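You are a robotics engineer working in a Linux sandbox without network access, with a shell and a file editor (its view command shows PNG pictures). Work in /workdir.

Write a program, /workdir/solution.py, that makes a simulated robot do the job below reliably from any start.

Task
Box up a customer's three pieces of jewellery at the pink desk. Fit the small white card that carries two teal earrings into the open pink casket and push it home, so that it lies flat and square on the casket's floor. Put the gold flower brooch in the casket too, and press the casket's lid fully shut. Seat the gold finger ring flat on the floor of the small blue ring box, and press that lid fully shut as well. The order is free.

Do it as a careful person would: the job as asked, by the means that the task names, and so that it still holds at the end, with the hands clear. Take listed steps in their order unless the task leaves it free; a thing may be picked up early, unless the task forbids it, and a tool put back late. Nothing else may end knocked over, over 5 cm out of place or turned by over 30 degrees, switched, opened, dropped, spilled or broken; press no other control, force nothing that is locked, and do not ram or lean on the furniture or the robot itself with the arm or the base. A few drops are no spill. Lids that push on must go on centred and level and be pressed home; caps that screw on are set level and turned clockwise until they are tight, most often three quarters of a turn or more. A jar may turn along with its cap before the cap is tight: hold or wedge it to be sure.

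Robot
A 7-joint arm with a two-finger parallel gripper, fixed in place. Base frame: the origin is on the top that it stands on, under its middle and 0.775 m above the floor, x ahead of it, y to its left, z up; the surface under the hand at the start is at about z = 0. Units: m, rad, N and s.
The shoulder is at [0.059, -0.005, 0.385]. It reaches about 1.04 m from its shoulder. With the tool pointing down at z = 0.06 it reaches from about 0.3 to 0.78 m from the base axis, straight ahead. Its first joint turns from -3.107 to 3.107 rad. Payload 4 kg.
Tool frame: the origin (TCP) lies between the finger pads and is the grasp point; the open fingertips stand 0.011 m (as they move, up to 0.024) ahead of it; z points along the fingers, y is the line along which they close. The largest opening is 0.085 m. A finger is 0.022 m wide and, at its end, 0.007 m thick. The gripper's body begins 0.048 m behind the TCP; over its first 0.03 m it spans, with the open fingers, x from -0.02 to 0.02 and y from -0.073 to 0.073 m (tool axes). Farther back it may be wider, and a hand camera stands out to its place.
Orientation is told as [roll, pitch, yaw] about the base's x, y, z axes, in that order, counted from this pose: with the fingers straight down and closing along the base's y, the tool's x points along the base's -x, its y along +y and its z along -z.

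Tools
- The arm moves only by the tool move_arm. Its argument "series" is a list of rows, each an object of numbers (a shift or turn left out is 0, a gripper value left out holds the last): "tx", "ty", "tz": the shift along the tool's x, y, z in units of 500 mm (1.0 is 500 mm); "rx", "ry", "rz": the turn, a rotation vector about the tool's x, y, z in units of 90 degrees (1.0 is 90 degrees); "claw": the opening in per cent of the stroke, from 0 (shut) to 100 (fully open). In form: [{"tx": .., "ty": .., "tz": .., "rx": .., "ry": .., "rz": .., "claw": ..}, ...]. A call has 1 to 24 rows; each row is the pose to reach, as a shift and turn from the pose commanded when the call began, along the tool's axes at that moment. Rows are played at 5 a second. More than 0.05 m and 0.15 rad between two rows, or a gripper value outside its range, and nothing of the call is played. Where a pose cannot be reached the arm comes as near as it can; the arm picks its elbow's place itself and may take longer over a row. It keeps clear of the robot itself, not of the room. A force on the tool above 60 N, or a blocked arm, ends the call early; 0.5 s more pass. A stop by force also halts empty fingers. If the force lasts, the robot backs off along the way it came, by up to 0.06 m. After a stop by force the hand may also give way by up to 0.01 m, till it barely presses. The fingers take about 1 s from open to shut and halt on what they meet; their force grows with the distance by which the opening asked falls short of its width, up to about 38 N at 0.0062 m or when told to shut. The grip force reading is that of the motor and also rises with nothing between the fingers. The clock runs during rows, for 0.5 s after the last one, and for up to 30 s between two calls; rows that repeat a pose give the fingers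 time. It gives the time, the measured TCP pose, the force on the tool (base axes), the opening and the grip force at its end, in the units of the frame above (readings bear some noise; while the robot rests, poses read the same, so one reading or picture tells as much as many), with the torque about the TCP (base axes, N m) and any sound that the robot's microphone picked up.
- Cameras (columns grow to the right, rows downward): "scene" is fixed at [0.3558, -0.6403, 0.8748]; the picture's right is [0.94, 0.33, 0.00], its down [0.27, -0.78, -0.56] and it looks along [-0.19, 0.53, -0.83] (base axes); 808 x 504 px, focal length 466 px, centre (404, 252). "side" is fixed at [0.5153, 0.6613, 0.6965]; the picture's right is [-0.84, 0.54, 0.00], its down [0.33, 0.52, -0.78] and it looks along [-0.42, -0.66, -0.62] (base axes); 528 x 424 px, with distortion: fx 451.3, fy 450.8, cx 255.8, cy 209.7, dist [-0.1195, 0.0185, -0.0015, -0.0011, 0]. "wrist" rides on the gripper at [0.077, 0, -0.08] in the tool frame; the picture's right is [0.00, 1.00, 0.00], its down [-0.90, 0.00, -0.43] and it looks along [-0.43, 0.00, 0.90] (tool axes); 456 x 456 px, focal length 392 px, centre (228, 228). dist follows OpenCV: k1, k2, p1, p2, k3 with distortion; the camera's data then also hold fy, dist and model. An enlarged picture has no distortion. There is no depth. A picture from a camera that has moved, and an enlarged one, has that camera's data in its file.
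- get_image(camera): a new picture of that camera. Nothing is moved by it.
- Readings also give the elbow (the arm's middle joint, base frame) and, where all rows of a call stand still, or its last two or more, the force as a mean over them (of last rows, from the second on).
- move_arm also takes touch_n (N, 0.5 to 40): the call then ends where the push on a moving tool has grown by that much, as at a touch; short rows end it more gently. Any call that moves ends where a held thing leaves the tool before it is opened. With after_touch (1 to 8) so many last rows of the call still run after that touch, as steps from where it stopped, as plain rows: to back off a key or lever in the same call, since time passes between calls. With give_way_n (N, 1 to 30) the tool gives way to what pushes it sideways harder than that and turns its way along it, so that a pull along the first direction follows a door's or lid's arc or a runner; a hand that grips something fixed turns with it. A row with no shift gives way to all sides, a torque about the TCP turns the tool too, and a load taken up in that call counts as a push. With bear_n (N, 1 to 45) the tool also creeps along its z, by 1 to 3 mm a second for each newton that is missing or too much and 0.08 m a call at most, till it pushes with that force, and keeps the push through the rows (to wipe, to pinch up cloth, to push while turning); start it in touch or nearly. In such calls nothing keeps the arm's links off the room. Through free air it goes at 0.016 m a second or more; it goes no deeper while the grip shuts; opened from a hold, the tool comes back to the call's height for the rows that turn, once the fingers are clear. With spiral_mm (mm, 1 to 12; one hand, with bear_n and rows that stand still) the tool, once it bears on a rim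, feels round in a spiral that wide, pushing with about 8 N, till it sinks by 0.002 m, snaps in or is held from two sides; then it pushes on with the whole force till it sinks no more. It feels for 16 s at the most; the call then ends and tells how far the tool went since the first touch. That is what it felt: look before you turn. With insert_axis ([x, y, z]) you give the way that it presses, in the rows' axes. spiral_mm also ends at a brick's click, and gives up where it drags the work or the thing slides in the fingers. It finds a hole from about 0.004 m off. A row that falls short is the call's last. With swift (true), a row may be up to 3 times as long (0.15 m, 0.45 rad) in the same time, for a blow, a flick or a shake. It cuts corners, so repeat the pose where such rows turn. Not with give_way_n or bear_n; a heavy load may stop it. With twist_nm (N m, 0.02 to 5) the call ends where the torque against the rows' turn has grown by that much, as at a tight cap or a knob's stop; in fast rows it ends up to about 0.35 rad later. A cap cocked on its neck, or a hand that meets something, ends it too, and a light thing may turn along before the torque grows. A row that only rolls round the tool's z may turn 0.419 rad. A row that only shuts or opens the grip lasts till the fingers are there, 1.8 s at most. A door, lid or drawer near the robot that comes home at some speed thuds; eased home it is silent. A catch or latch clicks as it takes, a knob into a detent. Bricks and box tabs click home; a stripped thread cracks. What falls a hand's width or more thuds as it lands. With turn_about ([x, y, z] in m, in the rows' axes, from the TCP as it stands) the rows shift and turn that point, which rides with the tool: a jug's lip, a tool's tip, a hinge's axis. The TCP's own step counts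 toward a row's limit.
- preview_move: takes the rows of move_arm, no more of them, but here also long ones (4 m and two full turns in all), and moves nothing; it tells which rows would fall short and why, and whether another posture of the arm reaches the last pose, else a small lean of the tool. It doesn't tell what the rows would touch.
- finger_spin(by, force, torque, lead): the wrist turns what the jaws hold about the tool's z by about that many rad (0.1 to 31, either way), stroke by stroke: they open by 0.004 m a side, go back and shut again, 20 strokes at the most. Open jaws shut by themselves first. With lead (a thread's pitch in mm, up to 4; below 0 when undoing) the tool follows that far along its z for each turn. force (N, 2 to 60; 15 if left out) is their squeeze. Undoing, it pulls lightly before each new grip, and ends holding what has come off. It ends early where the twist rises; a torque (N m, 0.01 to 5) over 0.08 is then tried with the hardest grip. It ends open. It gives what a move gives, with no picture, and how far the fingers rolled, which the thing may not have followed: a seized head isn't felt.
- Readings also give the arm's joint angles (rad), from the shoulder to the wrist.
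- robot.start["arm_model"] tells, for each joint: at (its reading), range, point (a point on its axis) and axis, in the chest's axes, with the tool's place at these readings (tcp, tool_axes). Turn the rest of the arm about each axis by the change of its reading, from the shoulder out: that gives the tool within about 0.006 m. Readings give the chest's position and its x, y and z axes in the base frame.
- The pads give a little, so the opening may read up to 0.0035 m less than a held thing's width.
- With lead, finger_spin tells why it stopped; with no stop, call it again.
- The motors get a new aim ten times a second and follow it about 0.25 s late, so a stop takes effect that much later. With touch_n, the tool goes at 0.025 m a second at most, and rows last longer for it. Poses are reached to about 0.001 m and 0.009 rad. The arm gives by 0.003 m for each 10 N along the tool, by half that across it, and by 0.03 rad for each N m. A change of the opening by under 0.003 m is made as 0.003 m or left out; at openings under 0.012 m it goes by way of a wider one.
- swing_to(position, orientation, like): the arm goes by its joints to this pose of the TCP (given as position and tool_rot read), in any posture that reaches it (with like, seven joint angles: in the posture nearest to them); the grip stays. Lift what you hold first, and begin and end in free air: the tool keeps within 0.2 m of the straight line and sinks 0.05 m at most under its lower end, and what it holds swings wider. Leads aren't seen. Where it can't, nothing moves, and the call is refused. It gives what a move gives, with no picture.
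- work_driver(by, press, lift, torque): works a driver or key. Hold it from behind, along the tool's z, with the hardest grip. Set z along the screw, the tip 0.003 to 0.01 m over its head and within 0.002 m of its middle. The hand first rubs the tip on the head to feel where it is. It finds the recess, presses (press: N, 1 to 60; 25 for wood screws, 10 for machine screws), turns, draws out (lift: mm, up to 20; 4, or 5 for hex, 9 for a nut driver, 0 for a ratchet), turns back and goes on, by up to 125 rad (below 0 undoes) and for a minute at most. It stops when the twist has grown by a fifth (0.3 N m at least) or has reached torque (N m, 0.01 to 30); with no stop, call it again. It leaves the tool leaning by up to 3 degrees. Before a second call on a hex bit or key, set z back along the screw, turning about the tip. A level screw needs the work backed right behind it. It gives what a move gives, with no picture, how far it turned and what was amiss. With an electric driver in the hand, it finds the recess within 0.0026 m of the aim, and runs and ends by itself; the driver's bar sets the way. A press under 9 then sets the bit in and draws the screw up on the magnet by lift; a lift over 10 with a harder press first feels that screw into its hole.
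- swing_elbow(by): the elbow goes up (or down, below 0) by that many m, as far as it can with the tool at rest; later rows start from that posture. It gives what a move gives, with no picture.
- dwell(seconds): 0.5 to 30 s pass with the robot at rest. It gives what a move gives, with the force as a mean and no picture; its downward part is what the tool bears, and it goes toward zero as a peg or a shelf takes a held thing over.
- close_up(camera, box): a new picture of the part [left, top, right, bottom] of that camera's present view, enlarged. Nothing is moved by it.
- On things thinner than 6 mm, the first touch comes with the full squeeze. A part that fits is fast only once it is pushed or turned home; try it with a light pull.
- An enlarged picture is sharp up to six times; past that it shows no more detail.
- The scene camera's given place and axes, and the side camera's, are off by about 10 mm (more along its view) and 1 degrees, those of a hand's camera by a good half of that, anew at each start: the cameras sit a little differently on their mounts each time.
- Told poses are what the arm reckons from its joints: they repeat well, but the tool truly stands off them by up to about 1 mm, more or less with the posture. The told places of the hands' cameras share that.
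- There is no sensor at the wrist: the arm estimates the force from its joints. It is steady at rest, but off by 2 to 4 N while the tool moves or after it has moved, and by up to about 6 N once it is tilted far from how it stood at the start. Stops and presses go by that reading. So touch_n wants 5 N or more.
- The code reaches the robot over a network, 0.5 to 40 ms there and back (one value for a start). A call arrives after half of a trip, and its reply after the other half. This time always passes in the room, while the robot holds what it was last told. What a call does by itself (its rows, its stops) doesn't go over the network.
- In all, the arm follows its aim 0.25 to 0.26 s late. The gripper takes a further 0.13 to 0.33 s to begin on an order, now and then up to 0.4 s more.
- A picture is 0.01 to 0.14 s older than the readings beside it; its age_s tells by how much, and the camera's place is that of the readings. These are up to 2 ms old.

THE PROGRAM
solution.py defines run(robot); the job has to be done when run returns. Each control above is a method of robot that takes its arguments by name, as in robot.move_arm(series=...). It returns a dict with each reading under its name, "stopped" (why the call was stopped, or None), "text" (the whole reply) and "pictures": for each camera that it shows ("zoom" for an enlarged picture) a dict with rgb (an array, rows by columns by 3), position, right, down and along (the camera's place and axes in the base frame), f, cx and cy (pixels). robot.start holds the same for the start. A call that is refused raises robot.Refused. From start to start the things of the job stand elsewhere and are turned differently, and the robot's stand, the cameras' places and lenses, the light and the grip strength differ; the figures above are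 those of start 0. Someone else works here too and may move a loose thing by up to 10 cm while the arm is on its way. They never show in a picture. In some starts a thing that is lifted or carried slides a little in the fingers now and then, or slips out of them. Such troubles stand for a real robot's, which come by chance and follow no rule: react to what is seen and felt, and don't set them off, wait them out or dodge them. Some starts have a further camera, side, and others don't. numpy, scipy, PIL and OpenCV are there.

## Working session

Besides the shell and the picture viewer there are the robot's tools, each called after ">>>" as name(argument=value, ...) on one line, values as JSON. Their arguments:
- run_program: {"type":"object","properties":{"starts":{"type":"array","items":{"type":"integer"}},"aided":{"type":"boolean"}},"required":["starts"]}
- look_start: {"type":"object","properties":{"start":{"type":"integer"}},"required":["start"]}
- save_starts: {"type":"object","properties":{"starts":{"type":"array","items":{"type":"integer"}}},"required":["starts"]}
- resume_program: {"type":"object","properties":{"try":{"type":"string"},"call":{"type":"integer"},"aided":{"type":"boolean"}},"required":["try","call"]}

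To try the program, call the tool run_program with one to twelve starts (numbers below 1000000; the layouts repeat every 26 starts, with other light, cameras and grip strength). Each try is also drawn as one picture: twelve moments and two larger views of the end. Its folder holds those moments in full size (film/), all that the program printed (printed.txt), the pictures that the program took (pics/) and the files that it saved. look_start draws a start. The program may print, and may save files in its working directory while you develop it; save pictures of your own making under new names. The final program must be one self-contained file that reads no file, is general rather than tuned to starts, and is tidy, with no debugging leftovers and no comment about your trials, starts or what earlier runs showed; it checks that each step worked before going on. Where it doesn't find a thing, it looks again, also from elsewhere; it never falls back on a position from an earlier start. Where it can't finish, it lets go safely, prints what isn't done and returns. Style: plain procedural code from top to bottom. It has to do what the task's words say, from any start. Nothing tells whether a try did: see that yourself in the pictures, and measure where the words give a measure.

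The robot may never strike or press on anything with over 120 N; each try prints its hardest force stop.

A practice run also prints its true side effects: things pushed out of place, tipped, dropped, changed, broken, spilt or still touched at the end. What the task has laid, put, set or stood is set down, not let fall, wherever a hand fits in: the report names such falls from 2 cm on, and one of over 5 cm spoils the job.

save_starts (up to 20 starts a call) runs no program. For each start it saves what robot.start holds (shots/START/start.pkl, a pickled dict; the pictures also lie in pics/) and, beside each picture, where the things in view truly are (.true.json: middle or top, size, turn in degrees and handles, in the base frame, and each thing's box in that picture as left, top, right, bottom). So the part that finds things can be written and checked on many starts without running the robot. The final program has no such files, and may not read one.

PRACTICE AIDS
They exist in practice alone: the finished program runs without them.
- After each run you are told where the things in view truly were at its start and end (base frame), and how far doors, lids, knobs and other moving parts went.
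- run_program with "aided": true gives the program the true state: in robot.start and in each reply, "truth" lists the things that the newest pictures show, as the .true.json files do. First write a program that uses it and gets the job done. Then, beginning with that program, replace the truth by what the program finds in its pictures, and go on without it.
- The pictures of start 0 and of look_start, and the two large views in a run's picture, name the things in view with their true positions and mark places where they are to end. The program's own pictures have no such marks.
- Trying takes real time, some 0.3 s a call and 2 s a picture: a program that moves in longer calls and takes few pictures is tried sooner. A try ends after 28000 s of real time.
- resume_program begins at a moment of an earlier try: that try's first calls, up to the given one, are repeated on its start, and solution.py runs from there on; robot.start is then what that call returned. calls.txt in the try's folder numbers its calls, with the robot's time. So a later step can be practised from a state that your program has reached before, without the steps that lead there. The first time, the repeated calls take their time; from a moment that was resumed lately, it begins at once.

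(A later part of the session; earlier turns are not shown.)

```bash
cd /workdir && cat src/e_find.py src/z_dev.py h4.py lg.sh sv.py
```

```text
# ----------------------------------------------------------------------------------- finding

def wide_view(job):
    picture = job.robot.get_image(camera='wrist')['pictures']['wrist']
    return correct(make_view(picture, hand_blocks(job), job.cast), job.fix)


def keep_view(job):
    """Take a whole picture, keep it for searching and add it to the map."""
    job.views.append(wide_view(job))
    carve(job, job.views[-1])
    del job.views[:-MAX_VIEWS]


def close_view(job, points):
    """An enlarged picture of the part of the wrist camera's view that holds these points."""
    first = job.views[0]
    lens = Record(eye=job.tcp + job.tool @ LENS, axes=job.tool @ LENS_AXES, focal=first.focal, centre=first.centre)
    pixels = project(correct(lens, job.fix), points)
    limit = min(first.rgb.shape[:2])
    size = int(np.clip(np.ptp(pixels, axis=0).max(), limit / 5, limit))
    left, top = np.clip((pixels.min(0) + pixels.max(0) - size) / 2, 0, limit - size).astype(int).tolist()
    picture = job.robot.close_up(camera='wrist', box=[left, top, left + size, top + size])['pictures']['zoom']
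    return correct(make_view(picture, hand_blocks(job), job.cast), job.fix)


def survey(job):
    """Look over the desk, in two rings round the arm, for as far as the desk goes."""
    start = posture(job.tcp, job.tool)
    start[2] = max(start[2], 0.33)
    straight(job, *tool_pose(start))
    set_fingers(job, 0.07)
    twist = 0.6 if job.views else 0.0
    rings = (0.25, 0.31, 0.26, 0.28, 0.12), (0.33, 0.34, 0.44, 0.50, 0.06)
    spots = [(np.array([radius, azimuth, height, twist, np.sin(pitch), 0]),
              ARM_AXIS + seen * np.array([np.cos(azimuth), np.sin(azimuth)]), around)
             for radius, height, pitch, seen, around in rings
             for azimuth in MAX_AZIMUTH - 0.02 - np.radians(np.arange(0, 260, 32))]
    near = list(range(len(spots) // 2))
    while near:
        index = min(near, key=lambda k: abs(spots[k][0] - posture(job.tcp, job.tool))[[0, 1, 0]].sum())
        travel(job, *tool_pose(spots.pop(index)[0]))
        job.views.append(wide_view(job))
        job.cast = colour_cast(job.views)
        for view in job.views:
            view.cast = job.cast
        carve(job, job.views[-1])
        near = [k for k, (_, seen, around) in enumerate(spots)
                if max(bare_share(job, seen, 0.06), bare_share(job, seen, around)) > 0.12 or len(job.views) < 3]
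    job.fix = calibrate(job.views, job.opening)
    for view in job.views:
        correct(view, job.fix)
    recarve(job)
    update_heights(job)


def look_at(job, target, distance, aim):
    """Bring the camera as nearly over a point as it can be, with the point aim off the tool's axis."""
    heading, pitch, roll = lattice(np.radians(np.arange(0, 360, 15)), aim + np.radians([-30, -20, -10, 0, 10, 20]),
                                   np.radians([-25, -12, 0, 12, 25])).T
    tools = attitude(heading, pitch, roll)
    rays = tools @ [-np.sin(aim), 0, np.cos(aim)]
    eyes = target - distance * rays
    blocked = hidden(target + 0.03 * UP, eyes, solids(job)[:len(STAND)])
    costs = 8 * (1 + rays[:, 2]) + 0.5 * roll ** 2 + 3 * blocked
    for eye in job.looked_from:
        costs += ramp(np.linalg.norm(eyes - eye, axis=1), 0.1, 0.0)
    tcps = eyes - tools @ LENS
    cost, index = choose(job, tools, tcps[:, None], costs, hand_shape(job.opening, job.held))
    if cost > 8:
        return False
    travel(job, tcps[index], tools[index])
    job.looked_from.append(eyes[index])
    keep_view(job)
    return True


def extent(name, pose, base, slack):
    """Points that bound a thing and the slack round it."""
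    if name in PIECES:
        return circle(max(PIECES[name].half) * 1.3 + slack, base, 8) + [*pose[:2], 0]
    box = BOXES[name]
    reach = max(box.half) + slack
    return np.vstack([circle(1.3 * reach, 0, 8), circle(reach, box.rim + 2 * box.half[0], 8)]) + [*pose[:2], 0]


def fit_box(job, name, view, score, pose):
    """A box's pose by its edges, as (score, pose); where it was last seen wins a near tie with a new place."""
    guesses = [(pose, 0.03)] if score >= SEEN else []
    if name in job.last_seen:
        guesses.append((job.last_seen[name][1], 0.0))
    fits = []
    for guess, handicap in guesses:
        fitted, crisp = fit_edges(view, name, guess, view.blocks + box_solids(name, guess, LID_OPEN))
        fits.append((crisp - handicap, fitted))
    return max(fits, key=lambda fit: fit[0], default=(0.0, pose))


def settle(job, name, base, pose):
    """Note where a thing lies."""
    job.poses[name] = pose
    job.last_seen[name] = base, pose
    update_heights(job)


def confirm(job, name, pose, base):
    """Look closely for a thing near a pose from where the camera is, and note where it lies."""
    slack = 0.045 if name == 'casket' else 0.02
    view = close_view(job, extent(name, pose, base, slack))
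    cell = 0.0004 if name in PIECES and PIECES[name].round else 0.001
    score, pose = scan(view, name, pose, slack, base, cell)[0]
    if name in BOXES:
        score, pose = fit_box(job, name, view, score, pose)
    elif floor_under(job, pose) != base:
        base = floor_under(job, pose)
        score, pose = scan(view, name, pose, slack / 2, base, cell)[0]
    if score < SEEN:
        return False
    if name == 'card':
        pose = fit_edges(view, name, pose, view.blocks + solids(job), base)[0]
    settle(job, name, base, pose)
    return True


def sightings(job, name):
    """Where the kept views may show a thing, on the desk or in an open box: (score, base, pose)."""
    found = []
    for view in job.views:
        if name not in view.peaks:
            ahead = view.axes[:, 2] / min(view.axes[2, 2], -0.5)
            peaks = scan(view, name, view.eye - ahead * view.eye[2], 0.7 * view.eye[2])
            view.peaks[name] = [(score, 0.0, pose) for score, pose in peaks]
            for box in open_boxes(job) if name in PIECES else []:
                score, pose = scan(view, name, job.poses[box], max(BOXES[box].half), BOXES[box].floor)[0]
                if inside(job, box, pose):
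                    view.peaks[name].append((score + 0.2, BOXES[box].floor, pose))
        found += view.peaks[name]
    radius = 1.3 * max((BOXES.get(name) or PIECES[name]).half) + 0.015
    return [(score * (1 if base else ramp(bare_share(job, pose, radius), 0.0, 0.4)), base, pose)
            for score, base, pose in found
            if job.desk[cells_of(circle(0.04, 0) + pose)].any() and np.linalg.norm(pose[:2] - ARM_AXIS) < 0.68]


def find(job, name, looks=30):
    """Find a thing: try where it was last, then its likeliest sightings, then look from elsewhere."""
    job.poses.pop(name, None)
    job.veiled.discard(name)
    job.looked_from = []
    last = job.last_seen.get(name)
    origin = last[1][:2] if last else job.tcp[:2]
    places = [place for place in lattice(*[np.arange(-0.72, 0.73, 0.12)] * 2)
              if np.linalg.norm(place - ARM_AXIS) < 0.52 and bare_share(job, place, 0.05) > 0.3]
    places.sort(key=lambda place: np.linalg.norm(place - origin))
    places = [job.poses[box][:2] for box in open_boxes(job) if not last] + places
    rejected = []
    for _ in range(looks):
        leads = [(2.0, *last)] if last and not rejected else sightings(job, name)
        leads = [lead for lead in leads if lead[0] > LIKELY and sum(
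            np.linalg.norm(lead[2][:2] - spot) < 0.015 for spot in rejected) < (2 if lead[0] > 0.7 else 1)]
        if leads:
            _, base, pose = max(leads, key=lambda lead: lead[0])
            distance, aim = (0.36, 0.16) if job.held else (0.33, 0.26)
            if look_at(job, np.r_[pose[:2], base], distance, aim) and confirm(job, name, pose, base):
                return
            rejected.append(pose[:2])
        elif places:
            look_at(job, np.r_[places.pop(0), 0], 0.36, 0.3)
        else:
            break
    raise Missing(f'the {name} was not found')


def colour_cloud(job, name, views):
    """The points in space near a piece's last place that all these views show in its colour."""
    x, y = job.last_seen[name][1][:2]
    steps = np.arange(-0.1, 0.1, 0.002)
    points = lattice(x + steps, y + steps, np.arange(0.002, 0.05, 0.002))
    cells = cells_of(points)
    points = points[job.desk[cells] & (job.heights[1][cells] == 0)]
    masks = [cv2.dilate(colours_of(view)[PIECES[name].colour], None) > 0.5 for view in views]
    shown = np.array([ndimage.map_coordinates(mask, project(view, points).T[::-1], order=0)
                      for view, mask in zip(views, masks)])
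    points, shown = points[shown.sum(0) >= 2], shown[:, shown.sum(0) >= 2]
    keep = np.all([seen | hidden(points, view.eye, solids(job) + view.blocks) for view, seen in zip(views, shown)], 0)
    # The hinges and the other pieces are gold too.
    for other, pose in job.poses.items():
        if other in BOXES:
            off_hinge = abs(relative(points, pose) - [BOXES[other].half[0], 0])
            keep &= (off_hinge > [0.005, BOXES[other].half[1]]).any(1)
        else:
            keep &= (abs(relative(points, pose)) > PIECES[other].half + 0.003).any(1)
    return points[keep]


def sight_askew(job, name):
    """Look from three sides for a piece that doesn't lie flat; gives the points that belong to it."""
    target = np.r_[job.last_seen[name][1][:2], 0.02]
    job.looked_from = []
    views = [job.views[-1] for _ in range(3) if look_at(job, target, 0.3, 0.26)]
    points = colour_cloud(job, name, views) if len(views) > 1 else []
    if len(points) < 30:
        raise Missing(f'the {name} was not found askew either')
    spots = KDTree(points[:, :2])
    radius = min(PIECES[name].half) + 0.003
    middle = points[spots.query_ball_point(points[:, :2], radius, return_length=True).argmax()]
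    for _ in range(3):
        near = points[spots.query_ball_point(middle[:2], radius)]
        middle = near.mean(0)
    return near


def follow_box(job, name):
    """Settle a box's pose on its edges as the camera sees them now; tells whether they were there."""
    pose = job.poses[name]
    view = close_view(job, placed(outline(name)[0] * [1.3, 1.3, 1], pose))
    fitted, crisp = fit_edges(view, name, pose, view.blocks + solids(job))
    if crisp < 0.5 or np.linalg.norm(fitted[:2] - pose[:2]) > 0.006:
        return False
    job.poses[name] = fitted
    job.last_seen[name] = 0.0, fitted
    return True


def refresh(job, name):
    """Measure a thing again from where the camera is; if it can't be seen there, find it.

    A thing that then turns out not to have moved is only veiled from here, and keeps its pose.
    """
    base, pose = job.last_seen[name]
    seen = confirm(job, name, pose, base) if name in PIECES else follow_box(job, name)
    if not seen and name not in job.veiled:
        keep_view(job)
        find(job, name)
        if np.linalg.norm(job.poses[name][:2] - pose[:2]) < 0.005:
            job.veiled.add(name)


def refresh_held_card(job):
    """Measure how the card sits in the fingers."""
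    base, pose = held_pose(job)
    view = wide_view(job)
    fitted, crisp = fit_edges(view, 'card', pose, view.blocks[:-1], base, (0.003, 0.003, 0.08))
    if crisp > 0.8:
        job.held.offset[:2] += (fitted - pose)[:2] @ turn('z', pose[2] - job.held.turned)[:2, :2]
        job.held.turned += fitted[2] - pose[2]


def refresh_held_ring(job):
    """Measure how far along the pads the ring sits, from the two arcs that show between them."""
    base, pose = held_pose(job)
    view = wide_view(job)
    gold = colours_of(view)['gold']
    shifts = np.linspace(-0.015, 0.015, 61)
    centres = np.c_[placed(np.outer(shifts, [1, 0, 0]), pose)[:, :2], 0 * shifts + pose[2]]

    def arc(radius, z, middle):
        points = placed(circle(radius, base + z, 7, middle - 0.6, middle + 0.8), centres)
        return sample(gold, project(view, points)).mean(1)

    near = arc(0.0102, 0.003, 0) - arc(0.0135, 0.0, 0)
    far = arc(0.0088, 0.005, np.pi) - arc(0.0135, 0.006, np.pi)
    scores = np.minimum(near, far)
    if scores.max() > 0.3:
        job.held.offset[0] += shifts[scores > 0.8 * scores.max()].mean()




# ======================= dev logging =======================
import pickle, time as _time
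np.set_printoptions(precision=4, suppress=True, linewidth=200)
_D = Record(n=0, truth={}, t=0, calls=0, job=None, t0=_time.time(), log=open('log.txt', 'w'))
_N = {'ring': 'finger ring', 'brooch': 'flower brooch', 'card': 'drop earring card', 'casket': 'pink trinket casket', 'ring box': 'blue ring box'}
def _log(*a):
    print('%3d %5.1f' % (_D.calls, _D.t), *a, file=_D.log, flush=True)
_print = print
def print(*a, **k):
    if 'file' in k: return _print(*a, **k)
    _print('[%d]' % _D.calls, *a); _log('PRINT', *a)
def _true(name):
    t = _D.truth.get(_N[name])
    if t: 
        c = t.get('centre', t.get('top')); return np.array([c[0], c[1], np.radians(t['yaw'] + 90)]), c[2], t.get('tilt')
def _err(name, pose):
    t = _true(name)
    return '' if t is None or pose is None else 'err %s z%.3f' % (np.r_[(pose - t[0])[:2] * 1000, np.degrees(wrap(pose[2] - t[0][2]))].round(1), t[1])
class _Robot:
    def __init__(self, r): self.r = r; self.start = r.start; self.Refused = r.Refused
    def __getattr__(self, k):
        def f(**kw):
            rep = getattr(self.r, k)(**kw); _D.calls += 1; _D.t = rep.get('time', _D.t)
            for t in rep.get('truth') or []: _D.truth[t['name']] = t
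            if k in ('get_image', 'close_up'):
                j = _D.job; pic = dict(list(rep['pictures'].values())[0])
                pickle.dump(dict(pic=pic, kind=k, truth=rep.get('truth'), **{a: getattr(j, a, None) for a in ('fix', 'tcp', 'tool', 'opening', 'poses', 'lids', 'last_seen', 'cast')}, held=j.held and vars(j.held), blocks=hand_blocks(j)), open('v%03d.pkl' % _D.calls, 'wb'))
            elif k == 'preview_move':
                _log('  preview', rep['text'][:150].replace('\n', ' '))
            else:
                _log('   ', k[:4], len(kw.get('series', [])), {a: b for a, b in kw.items() if a != 'series'} or '', np.array(rep['position']), 'w', rep['gripper_width'], 'F', np.array(rep['ft_force']).round(1), 'q', np.array(rep['joint angles']).round(2), (rep['stopped'] or '')[:70], rep.get('sound', ''))
            return rep
        return f
def _wrap(name, after):
    f = globals()[name]
    def g(*a, **k):
        r = f(*a, **k); after(r, *a, **k); return r
    g.__name__ = name; globals()[name] = g
def _enter(name):
    f = globals()[name]
    def g(job, *a, **k):
        _D.job = job; _log('>>', name, *[x for x in a if isinstance(x, str)]); return f(job, *a, **k)
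    g.__name__ = name; globals()[name] = g
def _scan(r, view, name, centre, reach, base=0.0, cell=0.002):
    if cell < 0.002: _log('  scan', name, 'score %.2f' % r[0][0], r[0][1], _err(name, r[0][1]))
_wrap('scan', _scan)
_wrap('fit_edges', lambda r, view, name, pose, *a, **k: _log('  edges', name, 'crisp %.2f' % r[1], 'moved', np.r_[(r[0] - pose)[:2] * 1000, np.degrees(r[0][2] - pose[2])].round(1), _err(name, r[0])))
_wrap('calibrate', lambda r, *a: _log('  fix', r))
def _choose(r, job, tools, routes, costs, shape, without=None):
    import sys
    if sys._getframe(2).f_code.co_name in ('placing_costs', 'way_out', 'tightness'): return
    if r[1] is None: return _log('  choose none')
    T = tools[r[1]]; q = posture(routes[r[1], -1], T)
    _log('  choose %.2f own %.2f' % (r[0], costs[r[1]]), 'crowd', crowding(job, routes[r[1]], T[None], shape, without=without).round(2), 'head %.0f pitch %.0f roll %.0f' % tuple(np.degrees([np.arctan2(T[1, 1], T[0, 1]) + np.pi / 2, np.arctan2(T[2, 0], -T[2, 2]), np.arcsin(-T[2, 1])])), 'r %.3f az %.0f tw %.0f' % (q[0], np.degrees(q[1]), np.degrees(q[3])))
_wrap('choose', _choose)
for _n in ('survey', 'find', 'recover', 'lay_flat', 'sight_askew', 'pick', 'place', 'lies_well', 'nudge_brooch', 'shove', 'drag', 'make_room', 'unwind', 'shut', 'back_off', 'put_back', 'withdraw'): _enter(_n)
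def _held(r, job):
    b, p = held_pose(job); t = _true('ring')
    _log('  held ring offset', job.held.offset, 'true rel', t and (relative(t[0], p) * 1000).round(1), t and round(t[1] - b, 4))
_wrap('refresh_held_ring', _held)
_wrap('way_out', lambda r, *a: _log('  way_out', r))
_wrap('drag', lambda r, job, name, shift, *a, **k: _log('  dragged', shift, 'now', job.last_seen[name][1], 'true', _true(name), 'box', _true(PIECES[name].box)))
_run = run
def run(robot):
    for t in robot.start.get('truth') or []: _D.truth[t['name']] = t
    try: _run(_Robot(robot))
    finally:
        j = _D.job
        pickle.dump({a: getattr(j, a, None) for a in ('carved', 'desk', 'heights', 'poses', 'last_seen', 'fix', 'cast')}, open('map.pkl', 'wb'))
        import resource; _log('real %.0fs' % (_time.time() - _D.t0), 'MB', resource.getrusage(0).ru_maxrss // 1024, 'cast', j.cast)
def _askew(r, job, name):
    s, a = np.linalg.eigh(np.cov(r[:, :2].T)); _log('  askew', len(r), 'middle', r.mean(0), 'sd', np.sqrt(s), 'minor', a[:, 0], 'true', _true(name))
_wrap('sight_askew', _askew)
_wrap('tightness', lambda r, *a: _log('  tightness %.2f' % r))
def _way(r, job, tcp, tool):
    if job.held: _log('  way', *[tool_pose(p)[0].round(3) for p in r])
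_wrap('way_to', _way)

# harness: each piece is let fall once on the last stretch to its box
_play = play
_H = Record(done=set(), rng=None)
def play(job, tcps, tools, **options):
    if job.held and job.held.name not in _H.done and not options:
        name = job.held.name; box = PIECES[name].box
        if _H.rng is None: _H.rng = np.random.default_rng(int(job.views[0].rgb.sum())); _H.d = {n: _H.rng.uniform(-1.0, 0.5) for n in PIECES}
        level = tools @ job.held.lean.T
        mid = tcps + level @ job.held.offset
        out = (abs(relative(mid, job.poses[box])) - BOXES[box].half).max(1)
        hit = np.nonzero(out < _H.d[name] * min(PIECES[name].half))[0]
        if len(hit):
            k = hit[0]; _H.done.add(name)
            prev = tcps[k - 1] if k else job.tcp; po = out[k - 1] if k else (abs(relative(held_pose(job)[1], job.poses[box])) - BOXES[box].half).max()
            s = np.clip((po - _H.d[name] * min(PIECES[name].half)) / max(po - out[k], 1e-6), 0, 1)
            _play(job, np.vstack([tcps[:k], prev + s * (tcps[k] - prev)]), tools[:k + 1])
            _log('HARNESS drop', name, _H.d[name], held_pose(job))
            held, job.held = job.held, None
            set_fingers(job, job.opening + 0.012); straight(job, job.tcp + 0.02 * UP, job.tool); job.held = held
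            set_fingers(job, 0.0)
    return _play(job, tcps, tools, **options)
#!/bin/bash
# lg.sh run_start from to [all]
f=/workdir/runs/$1/log.txt
awk -v a=$2 -v b=$3 '$1>=a && $1<=b' $f | sed -e 's/ q \[[^]]*\]//' -e 's/stopped in row \([0-9]*\): the force on the tool changed.*/TOUCH\1/' -e "s/{'touch_n': \([0-9]*\)}/t\1/" -e 's/  */ /g' | if [ -z "$4" ]; then grep -v ' move \| dwel '; else cat; fi | cut -c1-200
import sys,pickle,numpy as np,cv2,glob
from mont import mont
# sv.py cols size run:call ...
cols,size=int(sys.argv[1]),int(sys.argv[2]); ims=[]
for a in sys.argv[3:]:
    r,cs=a.split(':'); d=sorted(glob.glob('runs/'+r+'*'))[0]
    for c in cs.split(','):
        im=cv2.resize(np.asarray(pickle.load(open(d+'/v%03d.pkl'%int(c),'rb'))['pic']['rgb']),(size,size),interpolation=cv2.INTER_AREA)
        cv2.putText(im,r+':'+c,(4,16),0,0.5,(255,255,0),1); ims.append(im)
mont(ims,cols,'v/a.png')
```

```bash
cd /workdir && ls runs | tail -20; ./lg.sh 041_start20 190 370 | cut -c1-220 | head -150
```

```text
038_start125
038_start126
038_start127
038_start128
038_start130
038_start131
038_start132
038_start133
038_start134
038_start135
039_start124
040_start124
041_start0
041_start1
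041_start17
041_start18
041_start20
041_start3
041_start7
041_start8
191 244.7 scan card score 1.07 [ 0.3448 -0.5214 5.6723] err [-0.2 1.6 1. ] z0.005
191 244.7 edges card crisp 0.82 moved [ 1.2 -1.9 -0.8] err [ 1. -0.3 0.2] z0.005
197 254.9 >> place card
197 254.9 choose 0.12 own 0.00 crowd [0. 0. 0.] head 225 pitch 0 roll -0 r 0.268 az -24 tw -111
198 254.9 preview every row is in reach
198 254.9 way [ 0.34 -0.518 0.102] [ 0.25 -0.351 0.102] [ 0.252 -0.187 0.102] [ 0.305 -0.108 0.102] [ 0.305 -0.108 0.081]
202 265.6 HARNESS drop card -0.6064067133782884 (np.float64(0.07507780658097996), array([ 0.2876, -0.1365, -2.4466]))
205 269.4 PRINT pack: the card slipped out of the fingers
205 269.4 >> back_off
205 269.4 >> recover card
205 269.4 >> find card
205 269.4 choose 0.01 own 0.00 crowd [0.] head 255 pitch 15 roll -0 r 0.262 az -2 tw -103
207 272.6 swin 0 {'by': 0.3} [ 0.2936 -0.1327 0.213 ] w 0.0 F [-1.8 0.7 -2.4] 
211 275.1 scan card score 1.06 [ 0.2917 -0.1321 3.8397] err [4.7 1.9 0. ] z0.045
211 275.1 scan card score 1.08 [ 0.2907 -0.1331 3.8397] err [3.7 0.9 0. ] z0.045
211 275.1 edges card crisp 0.94 moved [-0.4 -0.2 0.2] err [3.3 0.7 0.2] z0.045
211 275.1 >> pick card
211 275.1 choose 6.14 own 1.04 crowd [0. 0.85] head 221 pitch -20 roll -2 r 0.265 az -52 tw -88
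212 275.1 preview every row is in reach
216 281.4 scan card score 1.01 [ 0.3013 -0.1223 3.8397] err [14.3 11.7 0. ] z0.045
216 281.4 edges card crisp 0.63 moved [-0.6 3.3 0.3] err [13.6 15. 0.3] z0.045
216 281.4 choose 11.02 own 2.80 crowd [0. 1.34] head 221 pitch 10 roll 5 r 0.274 az -12 tw -127
217 281.4 preview every row is in reach
220 286.6 swin 0 {'by': 0.3} [ 0.3157 -0.085 0.2062] w 0.0347 F [ 1. 0.3 -1.6] 
223 289.0 scan card score 0.94 [ 0.2926 -0.133 3.8397] err [5.6 1. 0. ] z0.045
223 289.0 edges card crisp 0.80 moved [-0.6 -1.1 0.1] err [ 5. -0.1 0.1] z0.045
223 289.0 choose 2.33 own 0.01 crowd [0. 0.38] head 220 pitch 0 roll -0 r 0.270 az -29 tw -111
224 289.0 preview every row is in reach
229 292.9 scan card score 1.06 [ 0.296 -0.1281 3.8397] err [9. 5.9 0. ] z0.045
229 292.9 edges card crisp 0.49 moved [ 3.5 -0.9 -0.7] err [12.5 5. -0.7] z0.045
229 292.9 choose 9.35 own 1.42 crowd [0. 1.3] head 219 pitch 15 roll -0 r 0.315 az -14 tw -127
230 292.9 preview every row is in reach
234 295.9 scan card score 1.04 [ 0.2915 -0.132 3.8397] err [4.5 2. 0. ] z0.045
234 295.9 edges card crisp 0.48 moved [ 2.5 -0.5 0.2] err [7. 1.5 0.2] z0.045
237 301.2 PRINT pack: the fingers met something over the card
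237 301.2 >> back_off
239 305.2 >> find casket
239 305.2 choose 0.01 own 0.00 crowd [0.] head 255 pitch 15 roll -0 r 0.262 az 6 tw -111
244 308.9 scan casket score 0.91 [ 0.3133 -0.0722 3.6652] err [ 30.3 26.8 165. ] z0.024
244 308.9 edges casket crisp 0.48 moved [-0.6 -0.5 12.7] err [ 29.6 26.3 177.7] z0.024
244 308.9 edges casket crisp 0.62 moved [ 0. -0. -0.7] err [ 3.3 -1.2 -0.7] z0.024
244 308.9 choose 0.41 own 0.41 crowd [0.] head -80 pitch 25 roll -11 r 0.314 az 27 tw -105
248 314.5 scan casket score 0.79 [ 0.2914 -0.0935 0.8727] err [8.4 5.5 5. ] z0.024
248 314.5 edges casket crisp 0.52 moved [-0.1 0. -5.4] err [ 8.3 5.5 -0.4] z0.024
248 314.5 edges casket crisp 0.56 moved [-0.1 1.7 -0.4] err [ 3.2 0.5 -0.4] z0.024
248 314.5 choose 0.33 own 0.31 crowd [0.] head 269 pitch 5 roll -12 r 0.371 az -5 tw -85
252 317.1 scan casket score 0.71 [ 0.2891 -0.095 0.7854] err [6.1 4. 0. ] z0.024
252 317.1 edges casket crisp 0.54 moved [ 0.1 -0.6 0.5] err [6.2 3.4 0.5] z0.024
252 317.1 edges casket crisp 0.55 moved [ 2.5 0.1 -0.3] err [ 5.8 -1.1 -0.4] z0.024
252 317.1 choose 0.67 own 0.66 crowd [0.] head 255 pitch -5 roll -0 r 0.271 az -28 tw -77
255 319.1 scan casket score 1.00 [ 0.3231 -0.066 0.6981] err [40.1 33. -5. ] z0.024
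255 319.1 edges casket crisp 0.38 moved [-2. 0.9 6.2] err [38. 34. 1.2] z0.024
255 319.1 edges casket crisp 0.62 moved [0.9 0.5 0.4] err [ 4.2 -0.7 0.3] z0.024
255 319.1 choose 0.67 own 0.62 crowd [0.] head -60 pitch -5 roll -0 r 0.323 az -34 tw -26
258 321.7 scan casket score 0.83 [ 0.2978 -0.0903 4.3633] err [ 14.8 8.7 -155. ] z0.024
258 321.7 edges casket crisp 0.39 moved [-1. -0.3 -1.5] err [ 13.8 8.5 -156.5] z0.024
258 321.7 edges casket crisp 0.59 moved [0.3 1. 0.3] err [ 3.6 -0.2 0.2] z0.024
258 321.7 choose 0.85 own 0.66 crowd [0.] head -75 pitch 35 roll -0 r 0.260 az 53 tw -128
260 326.8 swin 0 {'by': 0.3} [0.2612 0.05 0.2214] w 0.0347 F [ 0.6 0.2 -1.9] 
264 328.2 scan casket score 0.69 [ 0.2893 -0.0917 0.6981] err [ 6.3 7.3 -5. ] z0.024
264 328.2 edges casket crisp 0.44 moved [ 0. -1.4 5.3] err [6.4 5.9 0.3] z0.024
264 328.2 edges casket crisp 0.48 moved [-0.9 3. 0.3] err [2.3 1.8 0.2] z0.024
264 328.2 choose 0.76 own 0.67 crowd [0.] head 181 pitch -5 roll -12 r 0.308 az -53 tw -126
268 333.9 scan casket score 0.73 [ 0.2858 -0.1003 0.8727] err [ 2.8 -1.3 5. ] z0.024
268 333.9 edges casket crisp 0.48 moved [ 1.2 -0.5 -4.8] err [ 4. -1.8 0.2] z0.024
268 333.9 edges casket crisp 0.53 moved [0.1 0. 0. ] err [ 3.3 -1.2 -0.1] z0.024
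268 333.9 choose 0.39 own 0.37 crowd [0.] head -80 pitch 25 roll -11 r 0.398 az 34 tw -111
272 339.0 scan casket score 0.30 [ 0.3198 -0.0647 2.3562] err [36.8 34.3 90. ] z0.024
272 339.0 edges casket crisp 0.59 moved [ 1.2 0.2 -4.1] err [ 4.5 -1. -4.1] z0.024
272 339.0 choose 0.52 own 0.49 crowd [0.] head -61 pitch 5 roll -12 r 0.363 az 11 tw -72
276 341.8 scan casket score 0.43 [ 0.3018 -0.0637 5.236 ] err [ 18.8 35.3 -105. ] z0.024
276 341.8 edges casket crisp 0.50 moved [ 1.6 0.7 -1. ] err [ 4.9 -0.5 -1.1] z0.024
276 341.8 choose 1.02 own 1.00 crowd [0.] head 268 pitch 5 roll -25 r 0.510 az -3 tw -88
280 344.5 scan casket score 0.65 [ 0.3613 -0.0847 2.4435] err [78.3 14.3 95. ] z0.024
280 344.5 edges casket crisp 0.26 moved [ -0. -0.1 -12.6] err [78.3 14.3 82.4] z0.024
280 344.5 edges casket crisp 0.53 moved [1.7 1.2 1.1] err [5. 0. 1.] z0.024
280 344.5 choose 1.23 own 1.21 crowd [0.] head -60 pitch 5 roll -0 r 0.260 az -7 tw -53
283 347.0 scan casket score 0.65 [ 0.2943 -0.0977 1.0472] err [11.3 1.3 15. ] z0.024
283 347.0 edges casket crisp 0.60 moved [ 0.4 0.4 -0. ] err [ 3.7 -0.7 -0.1] z0.024
283 347.0 choose 1.10 own 1.08 crowd [0.] head -26 pitch 27 roll -23 r 0.253 az 64 tw -84
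287 350.8 scan casket score 0.57 [ 0.2728 -0.0597 0. ] err [-10.2 39.3 -45. ] z0.024
287 350.8 edges casket crisp 0.37 moved [-0.9 4. 1.6] err [2.4 2.8 1.5] z0.024
287 350.8 choose 1.09 own 0.86 crowd [0.] head 181 pitch -5 roll -12 r 0.252 az -41 tw -139
287 350.8 >> unwind
291 355.8 swin 0 {'by': 0.3} [0.2249 0.3252 0.2597] w 0.0347 F [ 0.5 0.9 -0.7] 
294 361.2 scan casket score 0.98 [ 0.3068 -0.0687 1.0472] err [23.8 30.3 15. ] z0.024
294 361.2 edges casket crisp 0.25 moved [ 0.2 -0.3 9.4] err [24. 30. 24.4] z0.024
294 361.2 edges casket crisp 0.52 moved [-1. -1.2 0.4] err [ 2.2 -2.4 0.4] z0.024
294 361.2 choose 1.27 own 1.13 crowd [0.] head 30 pitch -15 roll -0 r 0.404 az 5 tw 25
298 369.0 scan casket score 0.44 [ 0.3532 -0.0727 2.7053] err [ 70.2 26.3 110. ] z0.024
298 369.0 edges casket crisp 0.35 moved [1.6 3.5 0.1] err [4.9 2.3 0. ] z0.024
298 369.0 choose 1.40 own 1.40 crowd [0.] head 48 pitch -15 roll -12 r 0.330 az 26 tw 20
301 370.8 scan casket score 0.46 [ 0.3242 -0.0647 2.3562] err [41.2 34.3 90. ] z0.024
301 370.8 edges casket crisp 0.58 moved [-1.3 2.7 3.9] err [2. 1.5 3.8] z0.024
301 370.8 choose 1.37 own 0.98 crowd [0.] head 102 pitch 15 roll -12 r 0.255 az -48 tw 151
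303 376.5 swin 0 {'by': 0.3} [ 0.2745 -0.097 0.2281] w 0.0347 F [-0.4 1. 0.6] 
305 376.5 scan casket score 0.92 [ 0.3055 -0.0734 4.1015] err [ 22.5 25.6 -170. ] z0.024
305 376.5 edges casket crisp 0.46 moved [ 2.2 -1.6 -7.5] err [ 24.7 24.1 -177.5] z0.024
305 376.5 edges casket crisp 0.57 moved [-1.4 0.7 0.3] err [ 1.9 -0.5 0.2] z0.024
305 376.5 choose 1.46 own 1.30 crowd [0.] head 178 pitch -6 roll 25 r 0.279 az 45 tw 134
309 381.3 scan casket score 0.64 [ 0.2735 -0.0634 0. ] err [ -9.5 35.6 -45. ] z0.024
309 381.3 edges casket crisp 0.39 moved [-0.8 -0.3 1. ] err [ 2.4 -1.5 0.9] z0.024
309 381.3 choose 1.38 own 1.25 crowd [0.] head -45 pitch -15 roll -0 r 0.416 az -30 tw -15
314 390.2 scan casket score 0.78 [ 0.3093 -0.0772 4.6251] err [ 26.3 21.8 -140. ] z0.024
314 390.2 edges casket crisp 0.28 moved [0. 0. 8.4] err [ 26.3 21.9 -131.6] z0.024
314 390.2 edges casket crisp 0.56 moved [-0.2 1.2 0.5] err [3. 0. 0.5] z0.024
314 390.2 choose 1.37 own 1.33 crowd [0.] head 255 pitch -15 roll -0 r 0.327 az -49 tw -56
318 393.7 scan casket score 0.77 [ 0.2863 -0.0992 0.7854] err [ 3.3 -0.2 0. ] z0.024
318 393.7 edges casket crisp 0.53 moved [ 0.6 -1. 0.1] err [ 3.9 -1.2 0.1] z0.024
318 393.7 edges casket crisp 0.53 moved [ 0.5 -0.1 0.2] err [ 3.7 -1.3 0.2] z0.024
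318 393.7 choose 0.28 own 0.28 crowd [0.] head -3 pitch 15 roll -12 r 0.330 az 50 tw -51
321 398.1 scan casket score 0.21 [0.4005 0.1713 4.9742] err [ 117.5 270.3 -120. ] z0.024
321 398.1 edges casket crisp 0.00 moved [0. 0. 0.] err [ 3.3 -1.2 -0.1] z0.024
321 398.1 choose 0.42 own 0.33 crowd [0.] head 61 pitch 5 roll 12 r 0.426 az 6 tw 54
324 401.3 scan casket score 0.43 [0.4265 0.1313 4.9742] err [ 143.5 230.3 -120. ] z0.024
324 401.3 edges casket crisp 0.00 moved [0. 0. 0.] err [ 3.3 -1.2 -0.1] z0.024
324 401.3 choose 0.57 own 0.52 crowd [0.] head 135 pitch -5 roll -0 r 0.328 az 28 tw 107
326 406.0 swin 0 {'by': 0.3} [0.3704 0.1338 0.2374] w 0.0347 F [-0.5 -1.4 -1.4] 
328 406.0 scan casket score 0.52 [0.4075 0.1406 4.5379] err [ 124.5 239.6 -145. ] z0.024
328 406.0 edges casket crisp 0.00 moved [0. 0. 0.] err [ 3.3 -1.2 -0.1] z0.024
328 406.0 choose 0.91 own 0.91 crowd [0.] head 105 pitch 15 roll -0 r 0.365 az -3 tw 108
333 409.5 scan casket score 0.39 [0.4345 0.1056 4.5379] err [ 151.5 204.6 -145. ] z0.024
333 409.5 edges casket crisp 0.00 moved [0. 0. 0.] err [ 3.3 -1.2 -0.1] z0.024
333 409.5 choose 1.30 own 1.28 crowd [0.] head 45 pitch 25 roll -0 r 0.296 az -70 tw 115
336 412.4 scan casket score 0.79 [ 0.3084 -0.0786 3.6652] err [ 25.4 20.4 165. ] z0.024
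336 412.4 edges casket crisp 0.39 moved [-2.6 0.3 12.6] err [ 22.7 20.7 177.6] z0.024
336 412.4 edges casket crisp 0.63 moved [-2.8 -0.5 0.3] err [ 0.5 -1.7 0.2] z0.024
336 412.4 choose 1.73 own 1.72 crowd [0.] head 75 pitch 5 roll -0 r 0.260 az -28 tw 103
340 415.5 scan casket score 0.68 [ 0.2866 -0.0947 0.6981] err [ 3.6 4.3 -5. ] z0.024
340 415.5 edges casket crisp 0.51 moved [-0.7 -1.9 5.1] err [2.9 2.4 0.1] z0.024
340 415.5 edges casket crisp 0.55 moved [-0.8 1.3 0.4] err [2.5 0.1 0.3] z0.024
340 415.5 choose 1.78 own 1.66 crowd [0.] head -75 pitch -15 roll -0 r 0.398 az -42 tw -33
344 421.9 scan casket score 1.04 [ 0.3124 -0.1216 4.1015] err [ 29.4 -22.6 -170. ] z0.024
344 421.9 edges casket crisp 0.35 moved [-2.1 1.5 -9.7] err [ 27.3 -21. -179.7] z0.024
344 421.9 edges casket crisp 0.57 moved [0.9 0.3 0.2] err [ 4.1 -0.9 0.1] z0.024
344 421.9 choose 1.67 own 1.29 crowd [0.] head 133 pitch 5 roll -25 r 0.261 az -75 tw -151
346 428.7 swin 0 {'by': 0.3} [ 0.2039 -0.1435 0.2196] w 0.0347 F [-1.8 1.6 0.2] 
349 429.4 scan casket score 1.00 [ 0.3071 -0.0763 1.1345] err [24.1 22.7 20. ] z0.024
349 429.4 edges casket crisp 0.28 moved [ -0.6 0.2 -10.5] err [23.5 22.8 9.5] z0.024
349 429.4 edges casket crisp 0.44 moved [-1.9 -0.2 0.2] err [ 1.4 -1.4 0.1] z0.024
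349 429.4 choose 1.34 own 1.25 crowd [0.] head -31 pitch 5 roll -12 r 0.324 az 9 tw -39
353 437.1 scan casket score 0.47 [ 0.36 -0.0888 5.6723] err [ 77. 10.2 -80. ] z0.024
353 437.1 edges casket crisp 0.53 moved [-0. 1.4 -0.2] err [ 3.3 0.2 -0.3] z0.024
353 437.1 choose 1.30 own 1.28 crowd [0.] head -12 pitch -15 roll -12 r 0.468 az 0 tw -14
357 439.6 scan casket score 0.32 [ 0.348 -0.1138 1.8326] err [ 65. -14.8 60. ] z0.024
357 439.6 edges casket crisp 0.45 moved [-0.6 1.9 -0. ] err [ 2.7 0.7 -0.1] z0.024
357 439.6 choose 1.76 own 1.75 crowd [0.] head -45 pitch 5 roll -0 r 0.261 az -16 tw -29
361 442.6 scan casket score 0.85 [ 0.3072 -0.075 4.1015] err [ 24.2 24. -170. ] z0.024
361 442.6 edges casket crisp 0.38 moved [-0.2 0. 0.6] err [ 24.1 24. -169.4] z0.024
361 442.6 edges casket crisp 0.51 moved [ 1.1 1.1 -0.3] err [ 4.4 -0.1 -0.4] z0.024
```

```bash
cd /workdir && cat runs/041_start20/printed.txt | head -40; ./lg.sh 041_start20 361 900 | grep -v 'casket score\|edges casket\| choose \|preview\|swin' | cut -c1-200 | head -90
```

```text
[79] pack: the ring slipped out of the fingers
[174] pack: the brooch slipped out of the fingers
[205] pack: the card slipped out of the fingers
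[237] pack: the fingers met something over the card
[361] pack: the casket was not found
[478] All three pieces are packed and both lids are shut.
361 442.6 PRINT pack: the casket was not found
361 442.6 >> back_off
361 442.6 >> find casket
389 467.0 >> pick card
394 472.2 scan card score 1.06 [ 0.281 -0.1415 3.8397] err [-5. -5.5 1. ] z0.045
394 472.2 edges card crisp 0.93 moved [ 0.2 3.3 -1.3] err [-4.8 -2.2 -0.3] z0.045
400 477.3 scan card score 0.03 [ 0.2842 -0.1182 0.5236] err [ -2.8 17.8 171. ] z0.045
401 477.3 >> find card
406 482.4 scan card score 1.08 [ 0.2892 -0.1342 3.8397] err [2.2 1.8 1. ] z0.045
406 482.4 edges card crisp 0.94 moved [-2. -1.3 -0.8] err [0.3 0.5 0.2] z0.045
410 486.8 scan card score 0.06 [ 0.2703 -0.1495 4.1015] err [-16.7 -13.5 16. ] z0.045
410 486.8 scan card score 0.05 [ 0.2613 -0.1595 0.1745] err [-25.7 -23.5 151. ] z0.045
411 486.8 >> find card
416 491.0 scan card score 1.07 [ 0.2883 -0.1345 3.8397] err [1.3 1.5 1. ] z0.045
416 491.0 edges card crisp 0.95 moved [-1.7 -1.1 -0.9] err [-0.4 0.4 0.1] z0.045
421 495.7 scan card score 0.83 [ 0.2736 -0.1466 3.6652] err [-13.4 -10.6 -9. ] z0.045
421 495.7 scan card score 0.30 [ 0.2646 -0.1536 3.8397] err [-22.4 -17.6 1. ] z0.045
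427 504.5 >> place card
428 504.5 way [ 0.3 -0.125 0.112] [ 0.372 -0.057 0.112] [ 0.372 -0.027 0.112] [ 0.307 -0.102 0.112] [ 0.301 -0.107 0.082]
434 510.1 edges card crisp 0.81 moved [ 1. 0.4 -0.5] err [ 2.1 0.2 -0.5] z0.058
436 510.1 >> find casket
436 510.1 way [ 0.301 -0.106 0.081] [ 0.301 -0.106 0.081] [ 0.251 -0.153 0.269] [ 0.251 -0.153 0.269] [ 0.251 -0.153 0.269]
439 512.7 way [ 0.251 -0.153 0.27 ] [ 0.245 -0.146 0.27 ] [ 0.29 -0.087 0.276] [ 0.3 -0.09 0.276] [ 0.3 -0.09 0.276]
445 516.8 way [ 0.3 -0.091 0.275] [ 0.3 -0.091 0.275] [ 0.347 -0.094 0.097] [ 0.347 -0.094 0.097] [ 0.348 -0.09 0.082]
450 532.7 edges card crisp 0.83 moved [ 1.4 1. -0.3] err [ 1.7 0.4 -0.6] z0.058
461 548.0 >> lies_well card
462 548.0 scan card score 1.06 [ 0.3433 -0.0843 1.309 ] err [ 1.3 -0.3 -2. ] z0.029
462 548.0 edges card crisp 0.92 moved [ 0.9 -0. 1.6] err [ 2.2 -0.3 -0.4] z0.029
463 548.0 >> shut casket
475 569.8 >> withdraw
478 572.4 PRINT All three pieces are packed and both lids are shut.
478 572.4 real 747s MB 152 cast [-0.0733 -0.013 0.0064]
```

```bash
cd /workdir && cat runs/041_start1/printed.txt | head -40; ./lg.sh 041_start1 195 330 | grep -v 'preview\|swin' | cut -c1-200 | head -70
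```

```text
[62] pack: the ring slipped out of the fingers
[97] pack: the ring slipped out of the fingers
[133] pack: the brooch slipped out of the fingers
[207] pack: the card slipped out of the fingers
[324] pack: the card was not found
[435] pack: the card was not found
[548] pack: the card was not found
[549] Not done: the card is not packed; the casket is not shut.
199 277.9 >> place card
199 277.9 choose 0.12 own 0.00 crowd [0. 0. 0.] head 180 pitch -10 roll -0 r 0.289 az -88 tw -92
200 277.9 way [-0.045 -0.194 0.088] [-0.041 -0.181 0.088] [ 0.081 -0.254 0.088] [ 0.124 -0.289 0.088] [ 0.125 -0.289 0.082]
204 286.4 HARNESS drop card 0.02674548291954504 (np.float64(0.059978629577066345), array([ 0.0904, -0.2581, -0.112 ]))
207 289.9 PRINT pack: the card slipped out of the fingers
207 289.9 >> back_off
209 293.7 >> recover card
209 293.7 >> find card
209 293.7 choose 0.02 own 0.00 crowd [0.] head 195 pitch 15 roll -0 r 0.274 az -55 tw -110
214 297.0 scan card score 0.08 [ 0.0831 -0.2526 6.0214] err [ 1.1 2.4 -15. ] z0.032
214 297.0 choose 0.21 own 0.18 crowd [0.] head 251 pitch 18 roll -11 r 0.252 az -33 tw -74
216 299.7 choose 0.06 own 0.03 crowd [0.] head 180 pitch 17 roll -0 r 0.253 az -71 tw -109
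218 302.8 choose 0.00 own 0.00 crowd [0.] head 195 pitch 17 roll -0 r 0.378 az -59 tw -106
220 304.9 >> lay_flat card
220 304.9 >> sight_askew card
220 304.9 choose 0.00 own 0.00 crowd [0.] head 195 pitch 15 roll -0 r 0.274 az -55 tw -110
222 306.3 choose 0.50 own 0.48 crowd [0.] head 180 pitch -5 roll -0 r 0.258 az -94 tw -86
226 309.3 choose 0.51 own 0.50 crowd [0.] head 209 pitch 5 roll -12 r 0.351 az -70 tw -81
228 311.1 >> find card
228 311.1 choose 0.03 own 0.00 crowd [0.] head 195 pitch 15 roll -0 r 0.274 az -55 tw -110
231 312.5 scan card score 0.08 [ 0.0811 -0.2536 5.8469] err [ -0.9 1.4 -25. ] z0.032
231 312.5 choose 0.21 own 0.18 crowd [0.] head 251 pitch 18 roll -11 r 0.252 az -33 tw -74
233 316.1 choose 0.06 own 0.03 crowd [0.] head 180 pitch 17 roll -0 r 0.253 az -71 tw -109
236 319.9 choose 0.00 own 0.00 crowd [0.] head 195 pitch 17 roll -0 r 0.378 az -59 tw -106
239 322.6 choose 0.00 own 0.00 crowd [0.] head 180 pitch 17 roll -0 r 0.369 az -77 tw -103
242 325.2 choose 0.28 own 0.28 crowd [0.] head 221 pitch 18 roll -11 r 0.264 az -24 tw -113
244 328.2 choose 0.12 own 0.12 crowd [0.] head 240 pitch 27 roll -0 r 0.300 az -7 tw -113
246 330.7 choose 0.31 own 0.31 crowd [0.] head 133 pitch 7 roll -12 r 0.260 az -116 tw -109
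249 336.4 choose 0.00 own 0.00 crowd [0.] head 210 pitch 17 roll -0 r 0.419 az -44 tw -106
251 341.0 choose 0.25 own 0.12 crowd [0.] head 255 pitch 27 roll -0 r 0.264 az 24 tw -129
255 346.7 choose 0.02 own 0.00 crowd [0.] head 150 pitch 17 roll -0 r 0.316 az -100 tw -110
258 352.3 choose 0.01 own 0.00 crowd [0.] head 195 pitch 17 roll -0 r 0.485 az -66 tw -99
262 358.6 choose 0.00 own 0.00 crowd [0.] head 165 pitch 17 roll -0 r 0.399 az -96 tw -99
266 363.9 choose 0.00 own 0.00 crowd [0.] head 180 pitch 17 roll -0 r 0.487 az -80 tw -100
270 368.4 choose 0.29 own 0.26 crowd [0.] head 116 pitch 18 roll -11 r 0.368 az -126 tw -116
274 375.2 choose 0.52 own 0.29 crowd [0.] head -51 pitch 28 roll -11 r 0.248 az 94 tw -142
279 384.9 choose 0.04 own 0.00 crowd [0.] head 210 pitch 17 roll -0 r 0.509 az -54 tw -96
285 395.8 choose 0.01 own 0.00 crowd [0.] head 240 pitch 17 roll -0 r 0.389 az -18 tw -102
287 398.4 choose 0.00 own 0.00 crowd [0.] head 225 pitch 17 roll -0 r 0.477 az -33 tw -102
289 400.0 choose 0.18 own 0.18 crowd [0.] head -64 pitch 18 roll -11 r 0.279 az 40 tw -102
294 406.4 choose 0.01 own 0.00 crowd [0.] head 255 pitch 17 roll -0 r 0.337 az 3 tw -108
297 409.5 choose 0.01 own 0.00 crowd [0.] head 165 pitch 17 roll -0 r 0.518 az -95 tw -100
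303 418.9 choose 0.18 own 0.18 crowd [0.] head 116 pitch 18 roll -11 r 0.279 az -140 tw -102
308 425.4 choose 0.18 own 0.12 crowd [0.] head -30 pitch 7 roll -0 r 0.264 az 5 tw -35
311 434.0 choose 0.29 own 0.21 crowd [0.] head -19 pitch 18 roll -11 r 0.274 az 99 tw -116
315 440.1 choose 0.09 own 0.00 crowd [0.] head -60 pitch 17 roll -0 r 0.266 az 66 tw -126
317 442.3 choose 0.02 own 0.00 crowd [0.] head -60 pitch 17 roll -0 r 0.334 az 47 tw -107
319 444.1 choose 0.12 own 0.12 crowd [0.] head -75 pitch 27 roll -0 r 0.425 az 32 tw -107
321 445.8 choose 0.12 own 0.12 crowd [0.] head -60 pitch 27 roll -0 r 0.443 az 47 tw -107
324 448.3 PRINT pack: the card was not found
324 448.3 >> back_off
324 448.3 >> recover card
324 448.3 >> find card
324 448.3 choose 0.00 own 0.00 crowd [0.] head 195 pitch 15 roll -0 r 0.274 az -55 tw -110
329 455.8 scan card score 0.08 [ 0.0831 -0.2536 6.0214] err [ 1.1 1.4 -15. ] z0.032
329 455.8 choose 0.21 own 0.12 crowd [0.] head 210 pitch 27 roll -0 r 0.291 az -25 tw -125
```

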